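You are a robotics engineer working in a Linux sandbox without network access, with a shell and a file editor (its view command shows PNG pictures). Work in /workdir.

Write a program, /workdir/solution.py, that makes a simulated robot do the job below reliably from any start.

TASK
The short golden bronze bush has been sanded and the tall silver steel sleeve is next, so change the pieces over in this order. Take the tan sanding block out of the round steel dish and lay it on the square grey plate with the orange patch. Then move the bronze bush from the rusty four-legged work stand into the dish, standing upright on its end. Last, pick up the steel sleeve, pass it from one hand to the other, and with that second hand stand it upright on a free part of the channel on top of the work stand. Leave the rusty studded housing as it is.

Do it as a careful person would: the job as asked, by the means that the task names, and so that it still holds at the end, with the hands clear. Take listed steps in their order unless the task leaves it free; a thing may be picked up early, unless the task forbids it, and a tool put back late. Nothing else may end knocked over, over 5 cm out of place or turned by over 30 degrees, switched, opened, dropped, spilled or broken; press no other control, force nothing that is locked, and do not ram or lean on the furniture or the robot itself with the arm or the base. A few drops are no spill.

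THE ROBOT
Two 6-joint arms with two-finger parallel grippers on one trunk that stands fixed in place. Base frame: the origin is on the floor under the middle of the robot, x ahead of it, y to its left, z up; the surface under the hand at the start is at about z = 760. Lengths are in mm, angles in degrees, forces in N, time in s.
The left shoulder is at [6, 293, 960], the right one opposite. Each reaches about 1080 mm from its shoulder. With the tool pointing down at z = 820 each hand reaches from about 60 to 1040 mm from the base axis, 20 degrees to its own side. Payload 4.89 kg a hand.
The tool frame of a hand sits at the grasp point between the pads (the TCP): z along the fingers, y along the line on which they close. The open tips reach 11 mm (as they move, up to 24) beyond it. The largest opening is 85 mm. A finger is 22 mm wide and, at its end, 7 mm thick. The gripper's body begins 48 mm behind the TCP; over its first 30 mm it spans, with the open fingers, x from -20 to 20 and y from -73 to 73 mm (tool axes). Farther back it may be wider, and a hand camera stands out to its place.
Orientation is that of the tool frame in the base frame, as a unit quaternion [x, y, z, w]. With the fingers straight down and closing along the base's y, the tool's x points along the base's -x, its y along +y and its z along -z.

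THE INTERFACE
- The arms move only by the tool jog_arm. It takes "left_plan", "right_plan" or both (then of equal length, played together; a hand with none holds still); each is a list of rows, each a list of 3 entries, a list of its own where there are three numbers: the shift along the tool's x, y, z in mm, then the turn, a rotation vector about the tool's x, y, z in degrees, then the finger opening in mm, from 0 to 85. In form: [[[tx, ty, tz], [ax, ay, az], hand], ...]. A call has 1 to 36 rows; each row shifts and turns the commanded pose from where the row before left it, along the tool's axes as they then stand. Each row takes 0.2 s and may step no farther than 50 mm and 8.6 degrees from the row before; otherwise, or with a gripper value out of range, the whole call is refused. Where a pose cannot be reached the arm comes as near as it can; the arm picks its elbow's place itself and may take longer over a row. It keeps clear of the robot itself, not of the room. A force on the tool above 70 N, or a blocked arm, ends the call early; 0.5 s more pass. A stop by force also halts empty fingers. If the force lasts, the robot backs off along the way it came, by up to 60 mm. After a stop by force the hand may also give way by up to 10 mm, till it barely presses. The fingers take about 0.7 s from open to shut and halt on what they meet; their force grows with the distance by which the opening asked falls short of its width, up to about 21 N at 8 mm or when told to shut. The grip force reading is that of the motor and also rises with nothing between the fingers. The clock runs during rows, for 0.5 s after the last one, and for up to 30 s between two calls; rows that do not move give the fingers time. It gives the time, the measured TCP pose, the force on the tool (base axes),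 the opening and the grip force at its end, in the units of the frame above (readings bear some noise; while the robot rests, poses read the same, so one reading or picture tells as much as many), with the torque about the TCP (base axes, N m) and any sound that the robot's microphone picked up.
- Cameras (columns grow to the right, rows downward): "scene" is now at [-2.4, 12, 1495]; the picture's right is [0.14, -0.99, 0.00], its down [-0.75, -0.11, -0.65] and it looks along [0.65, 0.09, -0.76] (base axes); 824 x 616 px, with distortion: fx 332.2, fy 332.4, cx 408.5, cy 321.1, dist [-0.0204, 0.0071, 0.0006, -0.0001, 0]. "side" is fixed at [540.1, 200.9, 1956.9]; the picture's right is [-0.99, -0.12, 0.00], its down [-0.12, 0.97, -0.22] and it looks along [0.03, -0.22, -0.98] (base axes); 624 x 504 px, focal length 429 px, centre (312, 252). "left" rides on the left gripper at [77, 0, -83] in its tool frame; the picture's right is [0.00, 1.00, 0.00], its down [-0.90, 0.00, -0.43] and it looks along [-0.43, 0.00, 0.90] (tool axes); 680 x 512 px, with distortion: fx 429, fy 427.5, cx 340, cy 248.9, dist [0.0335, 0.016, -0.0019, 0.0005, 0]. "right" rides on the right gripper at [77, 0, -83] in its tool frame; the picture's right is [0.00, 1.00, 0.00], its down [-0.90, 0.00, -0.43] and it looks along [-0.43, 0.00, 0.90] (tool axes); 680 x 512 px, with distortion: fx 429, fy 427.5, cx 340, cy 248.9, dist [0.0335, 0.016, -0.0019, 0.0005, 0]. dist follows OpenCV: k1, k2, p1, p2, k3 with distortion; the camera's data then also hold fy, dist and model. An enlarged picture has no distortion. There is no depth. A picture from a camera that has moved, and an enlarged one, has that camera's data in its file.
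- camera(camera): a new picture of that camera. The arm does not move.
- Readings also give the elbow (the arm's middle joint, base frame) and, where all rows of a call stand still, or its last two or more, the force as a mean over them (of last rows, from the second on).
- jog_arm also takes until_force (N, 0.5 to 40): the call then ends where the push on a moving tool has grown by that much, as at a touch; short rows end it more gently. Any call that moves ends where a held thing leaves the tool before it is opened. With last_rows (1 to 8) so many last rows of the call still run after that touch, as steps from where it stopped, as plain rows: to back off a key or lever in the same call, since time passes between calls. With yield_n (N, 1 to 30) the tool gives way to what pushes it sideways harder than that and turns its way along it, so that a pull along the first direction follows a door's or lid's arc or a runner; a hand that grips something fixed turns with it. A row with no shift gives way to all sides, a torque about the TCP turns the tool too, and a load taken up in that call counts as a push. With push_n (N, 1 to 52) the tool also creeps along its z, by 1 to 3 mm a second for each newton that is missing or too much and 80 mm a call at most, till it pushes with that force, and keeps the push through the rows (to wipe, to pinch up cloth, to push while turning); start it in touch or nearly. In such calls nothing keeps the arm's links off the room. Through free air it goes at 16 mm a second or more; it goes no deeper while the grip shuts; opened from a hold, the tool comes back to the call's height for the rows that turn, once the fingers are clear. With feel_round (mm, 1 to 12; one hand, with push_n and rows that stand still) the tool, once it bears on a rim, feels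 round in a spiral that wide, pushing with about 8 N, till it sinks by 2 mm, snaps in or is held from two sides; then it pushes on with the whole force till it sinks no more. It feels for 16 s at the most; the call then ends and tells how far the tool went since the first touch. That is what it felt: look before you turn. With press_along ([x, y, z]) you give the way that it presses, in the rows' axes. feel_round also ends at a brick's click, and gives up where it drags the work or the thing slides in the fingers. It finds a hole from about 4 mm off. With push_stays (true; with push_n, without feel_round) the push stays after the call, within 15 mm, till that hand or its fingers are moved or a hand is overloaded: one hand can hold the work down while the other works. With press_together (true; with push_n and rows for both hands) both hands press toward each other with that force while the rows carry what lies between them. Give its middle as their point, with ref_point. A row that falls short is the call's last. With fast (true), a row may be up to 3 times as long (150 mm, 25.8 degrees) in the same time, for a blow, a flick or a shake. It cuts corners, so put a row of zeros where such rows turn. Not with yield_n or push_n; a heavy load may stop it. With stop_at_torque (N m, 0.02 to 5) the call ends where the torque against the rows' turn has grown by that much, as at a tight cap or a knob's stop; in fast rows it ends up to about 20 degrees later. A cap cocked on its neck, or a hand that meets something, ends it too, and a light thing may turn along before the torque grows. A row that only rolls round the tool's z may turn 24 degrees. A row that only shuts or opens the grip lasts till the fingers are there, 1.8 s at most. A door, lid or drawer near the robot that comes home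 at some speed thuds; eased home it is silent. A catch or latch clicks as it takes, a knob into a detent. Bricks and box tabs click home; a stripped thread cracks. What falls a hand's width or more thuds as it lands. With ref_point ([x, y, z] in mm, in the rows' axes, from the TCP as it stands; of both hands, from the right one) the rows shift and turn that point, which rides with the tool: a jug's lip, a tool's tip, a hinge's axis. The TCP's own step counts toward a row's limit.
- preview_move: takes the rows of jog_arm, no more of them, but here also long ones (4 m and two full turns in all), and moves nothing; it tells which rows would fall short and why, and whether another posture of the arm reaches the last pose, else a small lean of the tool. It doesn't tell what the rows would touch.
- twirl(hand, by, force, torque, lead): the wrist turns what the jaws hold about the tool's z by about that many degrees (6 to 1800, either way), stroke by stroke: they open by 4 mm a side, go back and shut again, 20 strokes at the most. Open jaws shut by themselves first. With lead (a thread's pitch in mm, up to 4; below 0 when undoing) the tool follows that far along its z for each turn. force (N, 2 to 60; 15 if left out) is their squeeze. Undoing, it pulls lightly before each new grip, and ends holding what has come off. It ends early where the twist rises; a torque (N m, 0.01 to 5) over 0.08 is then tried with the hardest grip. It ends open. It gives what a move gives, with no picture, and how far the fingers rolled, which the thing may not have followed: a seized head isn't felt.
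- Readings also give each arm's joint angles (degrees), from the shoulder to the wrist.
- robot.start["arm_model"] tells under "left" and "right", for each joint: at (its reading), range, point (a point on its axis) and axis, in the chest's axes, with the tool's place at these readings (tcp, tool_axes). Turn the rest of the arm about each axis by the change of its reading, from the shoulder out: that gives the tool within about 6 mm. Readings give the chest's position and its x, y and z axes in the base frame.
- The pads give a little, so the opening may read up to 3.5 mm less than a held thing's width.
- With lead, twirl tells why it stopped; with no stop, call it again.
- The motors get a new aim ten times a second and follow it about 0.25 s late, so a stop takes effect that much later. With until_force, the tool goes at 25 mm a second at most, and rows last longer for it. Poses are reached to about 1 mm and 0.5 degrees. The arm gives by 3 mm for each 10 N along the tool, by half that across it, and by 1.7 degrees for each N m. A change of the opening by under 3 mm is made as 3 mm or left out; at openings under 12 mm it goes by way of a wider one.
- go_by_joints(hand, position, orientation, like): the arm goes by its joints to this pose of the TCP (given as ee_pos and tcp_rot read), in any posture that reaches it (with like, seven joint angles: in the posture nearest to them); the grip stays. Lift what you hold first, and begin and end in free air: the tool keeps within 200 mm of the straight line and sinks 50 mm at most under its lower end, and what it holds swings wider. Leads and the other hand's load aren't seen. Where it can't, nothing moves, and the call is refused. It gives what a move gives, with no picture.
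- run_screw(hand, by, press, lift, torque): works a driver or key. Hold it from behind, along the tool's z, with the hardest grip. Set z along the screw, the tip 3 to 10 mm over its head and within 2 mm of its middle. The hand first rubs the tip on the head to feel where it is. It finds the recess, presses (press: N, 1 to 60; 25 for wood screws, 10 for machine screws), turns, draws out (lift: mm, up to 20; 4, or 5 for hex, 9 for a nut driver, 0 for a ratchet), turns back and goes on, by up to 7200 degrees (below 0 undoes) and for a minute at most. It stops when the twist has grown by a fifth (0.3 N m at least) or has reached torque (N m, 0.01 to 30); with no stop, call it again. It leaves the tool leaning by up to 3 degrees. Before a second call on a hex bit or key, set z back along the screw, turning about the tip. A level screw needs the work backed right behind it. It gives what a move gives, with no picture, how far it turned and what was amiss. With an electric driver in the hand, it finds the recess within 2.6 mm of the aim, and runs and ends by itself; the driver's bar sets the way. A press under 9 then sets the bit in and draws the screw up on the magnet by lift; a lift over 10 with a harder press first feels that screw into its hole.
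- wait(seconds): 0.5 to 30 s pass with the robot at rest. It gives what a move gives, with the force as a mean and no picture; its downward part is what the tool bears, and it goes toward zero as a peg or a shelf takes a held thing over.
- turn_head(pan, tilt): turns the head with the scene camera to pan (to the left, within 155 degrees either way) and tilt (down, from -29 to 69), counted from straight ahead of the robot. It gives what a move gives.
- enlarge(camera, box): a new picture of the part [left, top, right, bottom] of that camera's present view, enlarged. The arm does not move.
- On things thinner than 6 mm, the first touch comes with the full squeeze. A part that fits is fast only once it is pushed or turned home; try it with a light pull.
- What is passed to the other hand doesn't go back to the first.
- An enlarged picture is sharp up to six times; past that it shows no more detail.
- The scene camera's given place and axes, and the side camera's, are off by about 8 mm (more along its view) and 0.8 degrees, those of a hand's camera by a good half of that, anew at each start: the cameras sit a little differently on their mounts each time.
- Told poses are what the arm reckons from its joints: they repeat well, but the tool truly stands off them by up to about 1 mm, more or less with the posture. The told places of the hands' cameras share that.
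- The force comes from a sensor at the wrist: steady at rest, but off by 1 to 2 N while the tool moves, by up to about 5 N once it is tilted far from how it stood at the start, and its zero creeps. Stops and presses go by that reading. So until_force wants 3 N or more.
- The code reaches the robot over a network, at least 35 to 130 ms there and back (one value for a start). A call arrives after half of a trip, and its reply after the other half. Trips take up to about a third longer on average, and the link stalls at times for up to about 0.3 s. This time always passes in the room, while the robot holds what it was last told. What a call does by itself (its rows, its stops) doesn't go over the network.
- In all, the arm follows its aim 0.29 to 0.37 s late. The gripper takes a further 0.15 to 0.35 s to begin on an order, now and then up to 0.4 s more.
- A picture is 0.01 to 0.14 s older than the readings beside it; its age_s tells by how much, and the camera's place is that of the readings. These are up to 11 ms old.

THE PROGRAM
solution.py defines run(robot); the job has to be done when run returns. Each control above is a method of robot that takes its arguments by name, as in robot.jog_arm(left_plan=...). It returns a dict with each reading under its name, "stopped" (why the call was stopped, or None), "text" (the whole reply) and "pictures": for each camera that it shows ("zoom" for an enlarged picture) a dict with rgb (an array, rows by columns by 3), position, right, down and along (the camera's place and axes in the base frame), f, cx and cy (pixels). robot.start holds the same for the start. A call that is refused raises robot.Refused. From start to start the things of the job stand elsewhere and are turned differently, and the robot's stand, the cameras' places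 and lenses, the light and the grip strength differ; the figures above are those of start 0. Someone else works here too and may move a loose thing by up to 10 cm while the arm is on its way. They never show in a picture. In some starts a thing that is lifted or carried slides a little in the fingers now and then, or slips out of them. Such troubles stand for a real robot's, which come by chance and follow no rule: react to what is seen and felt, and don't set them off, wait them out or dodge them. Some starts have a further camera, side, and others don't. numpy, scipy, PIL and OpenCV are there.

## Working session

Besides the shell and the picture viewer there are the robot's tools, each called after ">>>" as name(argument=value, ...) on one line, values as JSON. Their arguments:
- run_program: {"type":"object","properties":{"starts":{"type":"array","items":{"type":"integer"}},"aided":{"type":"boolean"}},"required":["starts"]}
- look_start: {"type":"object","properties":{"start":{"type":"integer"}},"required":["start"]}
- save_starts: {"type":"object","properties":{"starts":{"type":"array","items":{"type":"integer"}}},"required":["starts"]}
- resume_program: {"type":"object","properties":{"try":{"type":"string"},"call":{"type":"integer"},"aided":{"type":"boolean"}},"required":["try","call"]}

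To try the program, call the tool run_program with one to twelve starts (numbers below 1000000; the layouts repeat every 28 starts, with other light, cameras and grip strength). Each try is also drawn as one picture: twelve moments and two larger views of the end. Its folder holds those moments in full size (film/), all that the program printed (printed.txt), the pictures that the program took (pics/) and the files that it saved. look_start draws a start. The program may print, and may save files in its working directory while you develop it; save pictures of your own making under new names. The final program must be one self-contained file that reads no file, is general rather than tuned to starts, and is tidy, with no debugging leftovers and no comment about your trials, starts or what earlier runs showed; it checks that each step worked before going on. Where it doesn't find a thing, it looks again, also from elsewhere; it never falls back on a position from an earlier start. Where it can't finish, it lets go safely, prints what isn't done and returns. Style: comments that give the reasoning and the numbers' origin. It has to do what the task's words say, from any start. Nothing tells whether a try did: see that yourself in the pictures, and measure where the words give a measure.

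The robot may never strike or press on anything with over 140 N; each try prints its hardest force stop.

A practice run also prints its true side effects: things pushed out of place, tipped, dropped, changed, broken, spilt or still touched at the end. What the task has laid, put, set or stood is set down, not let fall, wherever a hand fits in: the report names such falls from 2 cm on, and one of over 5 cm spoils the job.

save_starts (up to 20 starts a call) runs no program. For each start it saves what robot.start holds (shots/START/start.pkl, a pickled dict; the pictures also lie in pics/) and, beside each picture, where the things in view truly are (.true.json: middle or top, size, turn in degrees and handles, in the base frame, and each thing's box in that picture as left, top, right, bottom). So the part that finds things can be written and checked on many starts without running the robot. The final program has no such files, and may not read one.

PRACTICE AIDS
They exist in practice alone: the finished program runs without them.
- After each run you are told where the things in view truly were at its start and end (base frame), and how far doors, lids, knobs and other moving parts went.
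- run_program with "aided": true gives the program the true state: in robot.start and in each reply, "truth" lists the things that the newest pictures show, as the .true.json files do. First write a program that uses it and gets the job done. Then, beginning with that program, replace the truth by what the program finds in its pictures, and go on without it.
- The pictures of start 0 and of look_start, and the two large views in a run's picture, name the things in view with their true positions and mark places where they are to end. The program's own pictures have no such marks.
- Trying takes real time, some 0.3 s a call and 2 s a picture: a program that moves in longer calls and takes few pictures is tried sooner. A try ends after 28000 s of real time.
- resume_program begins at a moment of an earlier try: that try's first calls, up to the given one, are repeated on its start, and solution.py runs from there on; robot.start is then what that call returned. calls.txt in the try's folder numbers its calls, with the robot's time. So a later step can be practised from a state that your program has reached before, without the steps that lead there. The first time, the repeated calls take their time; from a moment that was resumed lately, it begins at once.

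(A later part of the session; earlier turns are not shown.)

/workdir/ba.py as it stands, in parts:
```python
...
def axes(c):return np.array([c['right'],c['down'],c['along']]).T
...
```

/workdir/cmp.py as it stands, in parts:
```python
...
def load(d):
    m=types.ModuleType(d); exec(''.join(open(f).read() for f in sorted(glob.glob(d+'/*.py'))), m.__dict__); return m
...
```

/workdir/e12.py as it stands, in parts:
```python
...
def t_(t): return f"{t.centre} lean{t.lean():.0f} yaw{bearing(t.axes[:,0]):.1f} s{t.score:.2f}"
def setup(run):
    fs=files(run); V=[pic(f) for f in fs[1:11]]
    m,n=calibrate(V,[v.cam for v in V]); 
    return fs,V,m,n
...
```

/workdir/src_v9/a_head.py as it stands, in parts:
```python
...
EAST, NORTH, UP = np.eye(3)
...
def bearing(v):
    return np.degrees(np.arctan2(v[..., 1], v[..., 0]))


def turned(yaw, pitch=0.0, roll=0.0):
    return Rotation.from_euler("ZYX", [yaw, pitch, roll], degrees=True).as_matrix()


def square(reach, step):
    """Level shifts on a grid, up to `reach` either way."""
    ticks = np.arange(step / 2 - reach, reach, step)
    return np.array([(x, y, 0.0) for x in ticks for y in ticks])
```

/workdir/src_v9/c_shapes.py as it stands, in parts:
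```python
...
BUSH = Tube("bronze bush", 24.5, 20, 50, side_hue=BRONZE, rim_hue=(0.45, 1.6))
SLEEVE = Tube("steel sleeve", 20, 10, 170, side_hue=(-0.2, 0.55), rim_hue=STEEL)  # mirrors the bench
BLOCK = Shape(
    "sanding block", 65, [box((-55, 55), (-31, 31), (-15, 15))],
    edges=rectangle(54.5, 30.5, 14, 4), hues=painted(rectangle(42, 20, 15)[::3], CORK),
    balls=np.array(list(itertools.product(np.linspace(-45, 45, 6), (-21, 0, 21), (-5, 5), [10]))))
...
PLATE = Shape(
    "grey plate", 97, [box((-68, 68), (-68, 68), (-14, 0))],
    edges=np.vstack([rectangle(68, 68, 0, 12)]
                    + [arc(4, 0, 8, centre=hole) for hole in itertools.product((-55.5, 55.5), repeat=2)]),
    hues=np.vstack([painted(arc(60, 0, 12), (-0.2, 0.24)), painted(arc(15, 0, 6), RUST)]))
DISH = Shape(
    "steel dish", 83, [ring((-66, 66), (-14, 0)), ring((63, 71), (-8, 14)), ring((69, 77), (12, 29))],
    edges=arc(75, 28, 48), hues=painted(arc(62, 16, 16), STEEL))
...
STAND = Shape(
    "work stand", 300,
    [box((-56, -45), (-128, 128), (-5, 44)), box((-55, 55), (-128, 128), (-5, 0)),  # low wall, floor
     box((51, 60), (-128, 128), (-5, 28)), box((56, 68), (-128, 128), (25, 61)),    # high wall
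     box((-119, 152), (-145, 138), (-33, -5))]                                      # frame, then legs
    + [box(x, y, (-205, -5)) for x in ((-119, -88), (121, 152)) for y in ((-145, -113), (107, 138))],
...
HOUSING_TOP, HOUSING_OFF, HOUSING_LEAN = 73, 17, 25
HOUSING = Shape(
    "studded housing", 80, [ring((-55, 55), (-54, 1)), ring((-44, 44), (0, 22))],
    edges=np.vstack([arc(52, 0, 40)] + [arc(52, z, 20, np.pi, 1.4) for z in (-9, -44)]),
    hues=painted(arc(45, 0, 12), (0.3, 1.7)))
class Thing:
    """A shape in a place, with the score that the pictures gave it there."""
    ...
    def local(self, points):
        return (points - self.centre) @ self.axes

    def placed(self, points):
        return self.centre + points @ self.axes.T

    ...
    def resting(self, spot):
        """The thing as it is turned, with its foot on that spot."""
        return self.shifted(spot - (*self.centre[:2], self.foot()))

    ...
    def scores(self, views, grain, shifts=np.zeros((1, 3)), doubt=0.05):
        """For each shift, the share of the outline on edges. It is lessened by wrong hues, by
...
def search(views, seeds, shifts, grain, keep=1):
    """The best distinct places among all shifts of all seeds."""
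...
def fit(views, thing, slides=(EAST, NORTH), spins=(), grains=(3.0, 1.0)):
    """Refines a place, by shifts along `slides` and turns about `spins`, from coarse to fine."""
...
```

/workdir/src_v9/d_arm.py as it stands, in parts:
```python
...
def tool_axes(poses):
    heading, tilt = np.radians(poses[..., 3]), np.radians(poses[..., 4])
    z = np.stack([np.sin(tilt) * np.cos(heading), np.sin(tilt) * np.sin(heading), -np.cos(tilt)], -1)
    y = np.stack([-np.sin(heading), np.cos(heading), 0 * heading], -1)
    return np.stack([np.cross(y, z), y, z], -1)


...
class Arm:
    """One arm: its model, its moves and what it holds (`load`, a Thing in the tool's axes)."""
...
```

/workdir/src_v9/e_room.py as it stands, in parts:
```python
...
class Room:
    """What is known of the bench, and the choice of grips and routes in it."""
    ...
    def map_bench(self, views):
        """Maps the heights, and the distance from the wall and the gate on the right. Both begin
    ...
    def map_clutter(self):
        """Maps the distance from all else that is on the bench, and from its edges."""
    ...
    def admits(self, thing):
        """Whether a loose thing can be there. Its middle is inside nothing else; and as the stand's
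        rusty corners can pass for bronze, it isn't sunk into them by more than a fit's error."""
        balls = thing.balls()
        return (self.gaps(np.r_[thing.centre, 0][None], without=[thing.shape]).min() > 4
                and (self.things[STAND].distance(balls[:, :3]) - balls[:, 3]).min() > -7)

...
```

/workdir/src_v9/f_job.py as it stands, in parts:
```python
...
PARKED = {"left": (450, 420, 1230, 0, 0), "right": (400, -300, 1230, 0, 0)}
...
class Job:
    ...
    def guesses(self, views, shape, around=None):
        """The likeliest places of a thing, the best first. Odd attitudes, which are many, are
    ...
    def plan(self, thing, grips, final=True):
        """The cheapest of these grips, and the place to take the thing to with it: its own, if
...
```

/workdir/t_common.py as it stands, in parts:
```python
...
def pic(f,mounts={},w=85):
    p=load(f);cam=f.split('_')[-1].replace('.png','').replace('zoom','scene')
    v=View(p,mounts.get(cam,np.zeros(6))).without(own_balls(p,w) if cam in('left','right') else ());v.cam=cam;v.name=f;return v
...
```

```bash
cd /workdir && cat > e18.py <<'EOF'
from e12 import *
import pickle
def build(run):
    fn=f'/tmp/room_{run}.pkl'
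    fs,V,m,n=setup(run)
    rd={}
    def setp(n,p,w=85):
        p=np.array(p,float); rd[n+'_ee_pos']=p[:3]; rd[n+'_tcp_rot']=Rotation.from_matrix(tool_axes(p)).as_quat(); rd[n+'_gripper_width']=w
    for k,p in PARKED.items(): setp(k,p)
    arms=[Arm(None,rd,k) for k in('left','right')]
    room=Room(arms); j=Job.__new__(Job); j.room=room; j.things=room.things; j.missed={}; j.set_down=set(); j.arms=arms
    shapes={s.name:s for s in (STAND,DISH,PLATE,SLEEVE,BLOCK,HOUSING,BUSH)}
    if os.path.exists(fn):
        room.heights,room.fence,room.clutter,room.bare,th=pickle.load(open(fn,'rb'))
        for k,(c,a) in th.items(): room.things[shapes[k]]=Thing(shapes[k],c,a)
        return fs,V,m,j,setp
    room.map_bench(V)
    for sh in (STAND,DISH,PLATE,SLEEVE): room.things[sh]=j.guesses(V,sh)[0]; print(sh.name,t_(room.things[sh]))
    room.things[BLOCK]=j.guesses(V,BLOCK,room.things[DISH].centre)[0]; room.map_clutter()
    W=[pic(f,m) for f in fs[11:14]]; stand=room.things[STAND]=fit(W,room.things[STAND],spins=[UP])
    seeds=[Thing(HOUSING,stand.placed(np.array([k*HOUSING_OFF,0,HOUSING_TOP])),stand.axes@turned(0,k*HOUSING_LEAN)) for k in (-1,1)]
    along=stand.axes[:,1]; room.things[HOUSING]=fit(W,search(W,seeds,np.outer(range(-127,127,3),along),3)[0],np.eye(3),[along])
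    room.things[BLOCK]=room.things[BLOCK].resting(room.things[PLATE].centre)
    pickle.dump((room.heights,room.fence,room.clutter,room.bare,{s.name:(t.centre,t.axes) for s,t in room.things.items()}),open(fn,'wb'))
    return fs,V,m,j,setp
if __name__=='__main__':
  for run,c,nums in (('038_start169',(1006,298,784.5),(132,141)),('034_start142',(1009,216,784.5),(137,156,181,209))):
    fs,V,m,j,setp=build(run); room=j.room
    W=[pic([f for f in fs if os.path.basename(f).startswith(f'{n:03d}')][0],m) for n in nums]
    best=search(W,[Thing(BUSH,c,turned(y,90)) for y in range(0,180,10)],square(6,2),2)[0]; best=fit(W,best,spins=[UP])
    print(run,'bush',t_(best),bearing(best.axes[:,2]),'local',room.things[STAND].local(best.centre),'stand',t_(room.things[STAND]),room.admits(best),[round(float(best.scores([w],2.0)[0]),2) for w in W])
    room.things[BUSH]=best
    grips=[g for a in j.arms for g in room.grips(a,best,11,35)]
    print(len(grips),[(g.arm.name,round(g.cost),np.round(g.pose).tolist(),g.width,g.opening) for g in grips[:6]])
    try: g,p=j.plan(best,grips); print('plan',g.arm.name,g.cost,g.pose,p)
    except Setback as e: print(e)
EOF
time python e18.py
```

```text
work stand [949.1 140.1 965. ] lean0 yaw15.2 s0.70
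steel dish [578.3 100.1 774. ] lean0 yaw0.0 s0.61
grey plate [ 553.9 -260.8  774. ] lean0 yaw9.7 s0.64
steel sleeve [470.3 292.  845. ] lean0 yaw0.0 s0.59
038_start169 bush [1005.1  296.3  784.5] lean90 yaw91.5 s0.57 91.5406079825664 local [  93.6  136.7 -180.5] stand [950.3 140.  965. ] lean0 yaw15.1 s0.63 True [0.54, 0.57]
0 []
no hand has room to take the bronze bush and set it down
work stand [950.6  90.5 965. ] lean0 yaw15.1 s0.62
steel dish [579.8  49.5 774. ] lean0 yaw0.0 s0.61
grey plate [ 542.8 -310.6  774. ] lean0 yaw71.9 s0.63
steel sleeve [488.9 173.5 845. ] lean0 yaw0.0 s0.67
034_start142 bush [1007.8  213.5  784.5] lean90 yaw155.6 s0.33 149.28548612911942 local [  88.   103.8 -180.5] stand [950.1  90.3 965. ] lean0 yaw15.2 s0.62 True [0.33, 0.34, 0.27, 0.32]
0 []
no hand has room to take the bronze bush and set it down
real	1m30.836s
user	1m33.292s
sys	0m1.094s
```

```bash
cd /workdir && for d in runs/02[5-9]_* runs/030_* runs/03[3-58]_*; do s=$(grep -c "slipped" $d/printed.txt); l=$(grep -c "slid in" $d/printed.txt); o=$(grep "Trying again" $d/printed.txt | grep -vc -e slipped -e "slid in"); f=$(grep -c "Can't finish" $d/printed.txt); t=$(tail -1 $d/calls.txt | awk '{print $2}'); echo "$(basename $d) slip=$s slid=$l other=$o fail=$f t=$t"; done | awk '{printf "%s   ", $0; if (NR%2==0) print ""}'
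```

```text
025_start26 slip=0 slid=0 other=0 fail=0 t=474.1   026_start26 slip=0 slid=0 other=0 fail=0 t=110.4   
027_start26 slip=2 slid=2 other=2 fail=0 t=548.6   027_start38 slip=2 slid=0 other=3 fail=1 t=1594.8   
027_start45 slip=0 slid=3 other=3 fail=0 t=667.0   027_start54 slip=1 slid=0 other=5 fail=0 t=918.5   
028_start112 slip=0 slid=0 other=0 fail=0 t=280.8   028_start113 slip=0 slid=0 other=0 fail=0 t=276.5   
028_start114 slip=0 slid=0 other=0 fail=0 t=286.4   028_start115 slip=0 slid=0 other=0 fail=0 t=264.2   
028_start116 slip=0 slid=0 other=0 fail=1 t=77.3   028_start117 slip=0 slid=0 other=0 fail=0 t=246.0   
028_start118 slip=0 slid=0 other=0 fail=0 t=303.6   028_start119 slip=0 slid=0 other=0 fail=0 t=241.0   
028_start120 slip=0 slid=0 other=0 fail=0 t=290.2   028_start121 slip=0 slid=0 other=0 fail=0 t=236.2   
029_start116 slip=0 slid=0 other=0 fail=0 t=236.6   029_start122 slip=1 slid=0 other=0 fail=0 t=324.4   
029_start123 slip=1 slid=1 other=0 fail=0 t=335.5   029_start124 slip=0 slid=0 other=0 fail=0 t=247.0   
029_start125 slip=3 slid=0 other=6 fail=0 t=619.6   029_start126 slip=0 slid=0 other=0 fail=0 t=255.1   
029_start127 slip=0 slid=0 other=0 fail=0 t=231.7   029_start128 slip=0 slid=0 other=0 fail=0 t=318.3   
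029_start129 slip=0 slid=0 other=0 fail=0 t=275.9   029_start130 slip=0 slid=0 other=0 fail=0 t=244.0   
030_start125 slip=0 slid=0 other=0 fail=0 t=240.9   033_start131 slip=0 slid=0 other=0 fail=0 t=261.1   
033_start132 slip=0 slid=0 other=0 fail=0 t=246.4   033_start133 slip=0 slid=1 other=0 fail=0 t=264.7   
033_start134 slip=0 slid=0 other=0 fail=0 t=282.8   033_start135 slip=0 slid=1 other=0 fail=0 t=269.3   
033_start136 slip=0 slid=0 other=0 fail=0 t=284.6   033_start137 slip=0 slid=0 other=0 fail=0 t=234.6   
033_start138 slip=0 slid=0 other=0 fail=0 t=292.3   033_start139 slip=0 slid=0 other=0 fail=0 t=256.2   
033_start140 slip=1 slid=0 other=0 fail=0 t=301.8   034_start141 slip=0 slid=0 other=0 fail=0 t=237.0   
034_start142 slip=1 slid=0 other=0 fail=1 t=464.6   034_start143 slip=0 slid=0 other=0 fail=0 t=334.9   
034_start144 slip=0 slid=0 other=0 fail=0 t=236.2   034_start145 slip=2 slid=0 other=0 fail=0 t=381.0   
034_start146 slip=0 slid=0 other=0 fail=0 t=241.2   034_start147 slip=0 slid=2 other=0 fail=0 t=313.5   
034_start148 slip=0 slid=0 other=1 fail=0 t=599.0   034_start149 slip=0 slid=0 other=0 fail=0 t=224.4   
034_start150 slip=0 slid=1 other=0 fail=0 t=237.6   034_start151 slip=0 slid=0 other=0 fail=0 t=238.5   
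034_start152 slip=0 slid=0 other=0 fail=0 t=262.1   035_start153 slip=0 slid=0 other=0 fail=0 t=241.8   
035_start154 slip=0 slid=0 other=0 fail=0 t=228.6   035_start155 slip=1 slid=1 other=0 fail=0 t=335.1   
035_start156 slip=0 slid=0 other=0 fail=0 t=262.3   035_start157 slip=0 slid=0 other=0 fail=0 t=243.9   
035_start158 slip=0 slid=0 other=0 fail=0 t=232.3   035_start159 slip=1 slid=0 other=0 fail=0 t=329.0   
035_start160 slip=0 slid=0 other=0 fail=0 t=277.4   035_start161 slip=0 slid=0 other=0 fail=0 t=239.5   
035_start162 slip=0 slid=1 other=0 fail=0 t=319.3   035_start163 slip=1 slid=0 other=0 fail=0 t=368.5   
035_start176 slip=1 slid=3 other=2 fail=0 t=444.9   038_start164 slip=0 slid=0 other=0 fail=0 t=283.3   
038_start165 slip=0 slid=0 other=0 fail=0 t=235.9   038_start166 slip=0 slid=4 other=0 fail=0 t=399.7   
038_start167 slip=0 slid=0 other=0 fail=0 t=239.7   038_start168 slip=0 slid=0 other=0 fail=0 t=268.8   
038_start169 slip=2 slid=0 other=0 fail=1 t=336.8   038_start170 slip=2 slid=0 other=0 fail=0 t=339.5   
038_start171 slip=0 slid=0 other=1 fail=0 t=333.7   038_start172 slip=0 slid=0 other=0 fail=0 t=304.0   
038_start173 slip=0 slid=0 other=0 fail=0 t=254.1   038_start174 slip=0 slid=0 other=0 fail=0 t=235.0   
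038_start175 slip=0 slid=1 other=0 fail=0 t=306.5   
```

```bash
cd /workdir && python - <<'EOF'
from PIL import Image, ImageDraw
ims=[]
for s in range(164,176):
    im=Image.open(f'runs/038_start{s}/film.png').crop((50,600,590,1000)).resize((500,370)); ImageDraw.Draw(im).text((5,5),str(s),fill=(255,255,255)); ims.append(im)
W=Image.new('RGB',(2000,1110))
for i,im in enumerate(ims): W.paste(im,(500*(i%4),370*(i//4)))
W.save('o.png')
EOF
```

```text
(no output)
```

View /workdir/o.png

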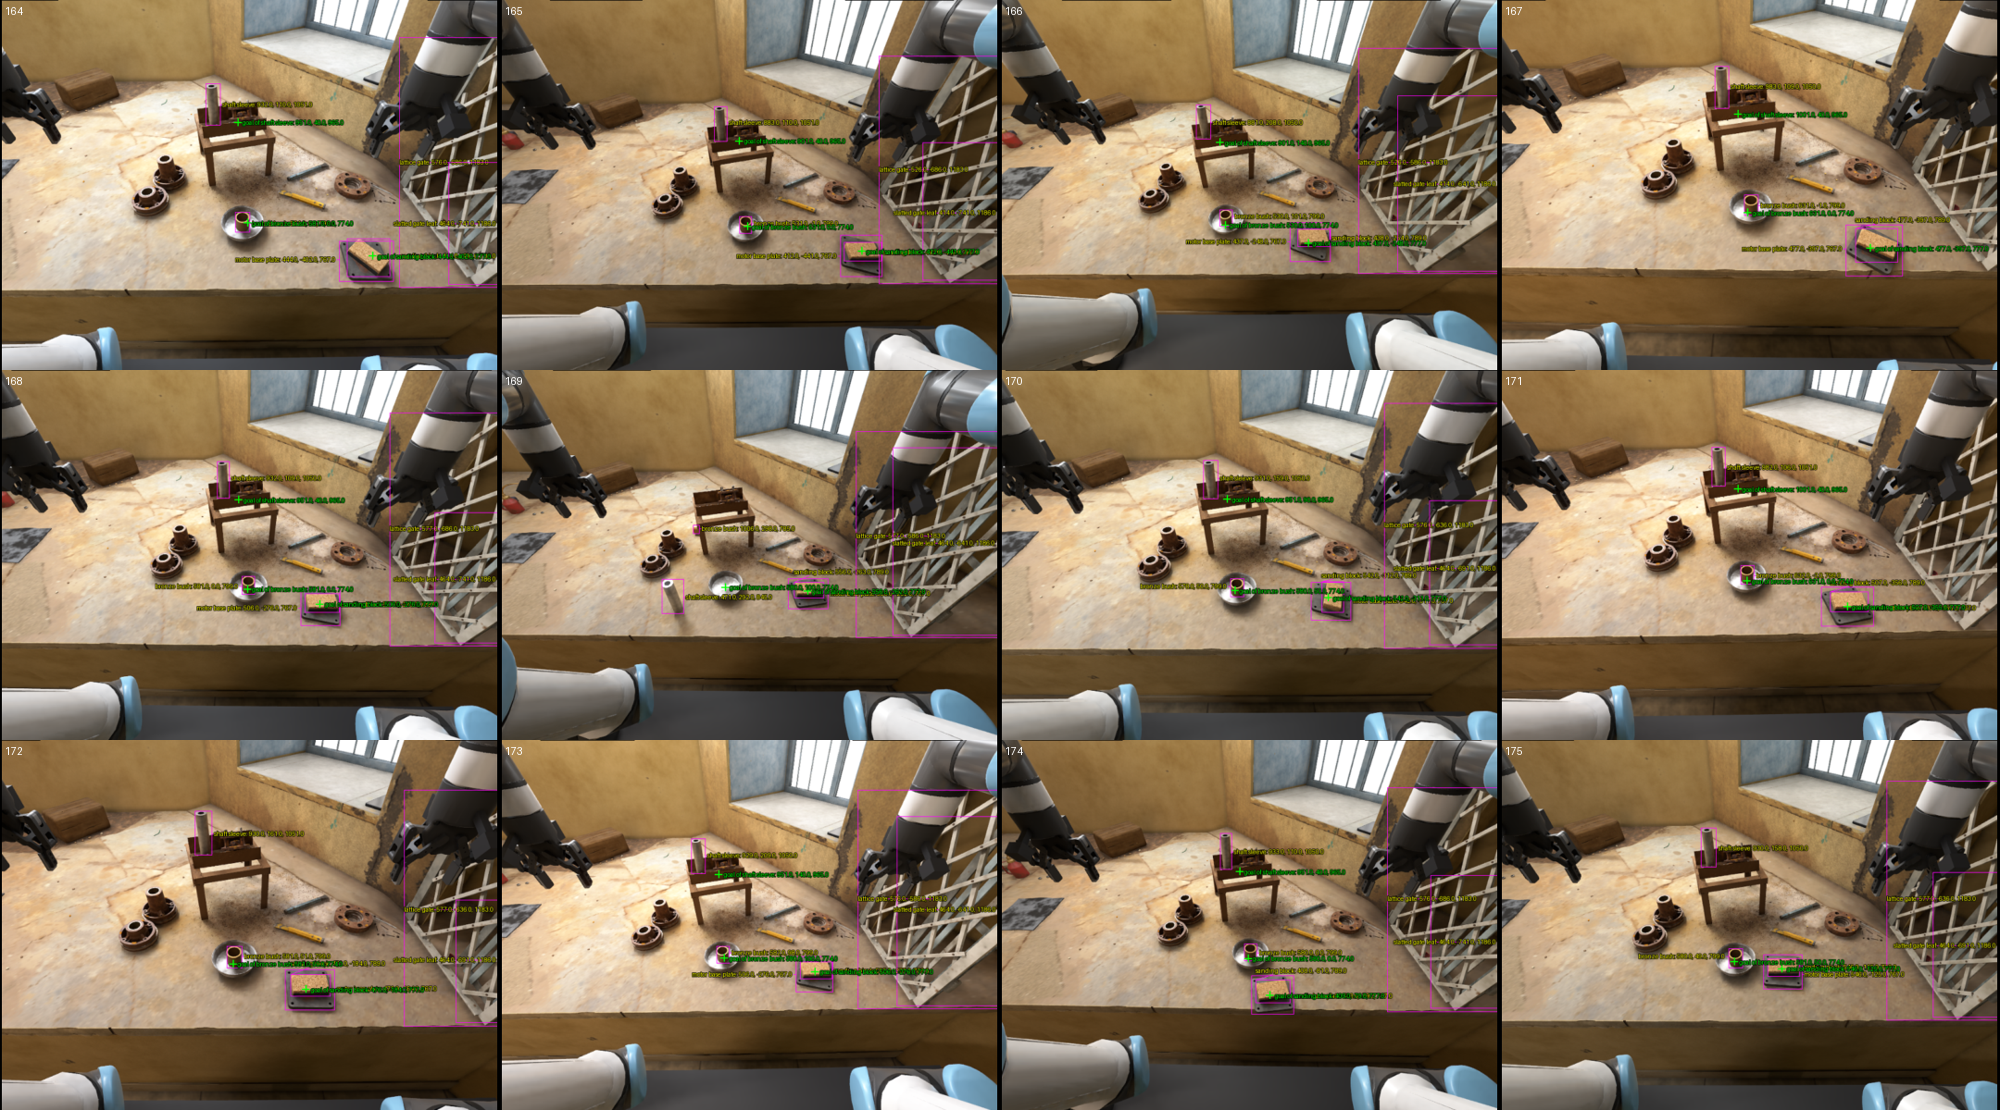

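```bash
cd /workdir && md5sum solution.py runs/038_start1{64,69,75}/solution.py && python -m py_compile solution.py && echo compiled && grep -nE "open\(|pickle|imread|imwrite|np\.load|np\.save|truth|json|sleep" solution.py; grep -n "print(" solution.py; awk 'length>110' solution.py | wc -l; cat runs/038_start{166,170,171,175}/printed.txt
```

```text
2259741ba8efd1464609bb8ee2402a65  solution.py
2259741ba8efd1464609bb8ee2402a65  runs/038_start164/solution.py
2259741ba8efd1464609bb8ee2402a65  runs/038_start169/solution.py
2259741ba8efd1464609bb8ee2402a65  runs/038_start175/solution.py
compiled
1513:                print(f"Trying again: {setback}.")
1532:                    print(f"The {arm.name} hand isn't clear yet: {why}.")
1539:        print("Done: the block is on the plate, the bush in the dish and the sleeve on the channel.")
1541:        print(f"Can't finish: {why}.")
1544:                print(f"Not done: {step}.")
0
Trying again: the steel sleeve slid in the fingers or touched something.
Trying again: the steel sleeve slid in the fingers or touched something.
Trying again: the steel sleeve slid in the fingers or touched something.
Trying again: the steel sleeve slid in the fingers or touched something.
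Done: the block is on the plate, the bush in the dish and the sleeve on the channel.
Trying again: what was held has slipped out of the fingers.
Trying again: what was held has slipped out of the fingers.
Done: the block is on the plate, the bush in the dish and the sleeve on the channel.
Trying again: the work stand isn't where it was.
Done: the block is on the plate, the bush in the dish and the sleeve on the channel.
Trying again: the steel sleeve slid in the fingers or touched something.
Done: the block is on the plate, the bush in the dish and the sleeve on the channel.
```

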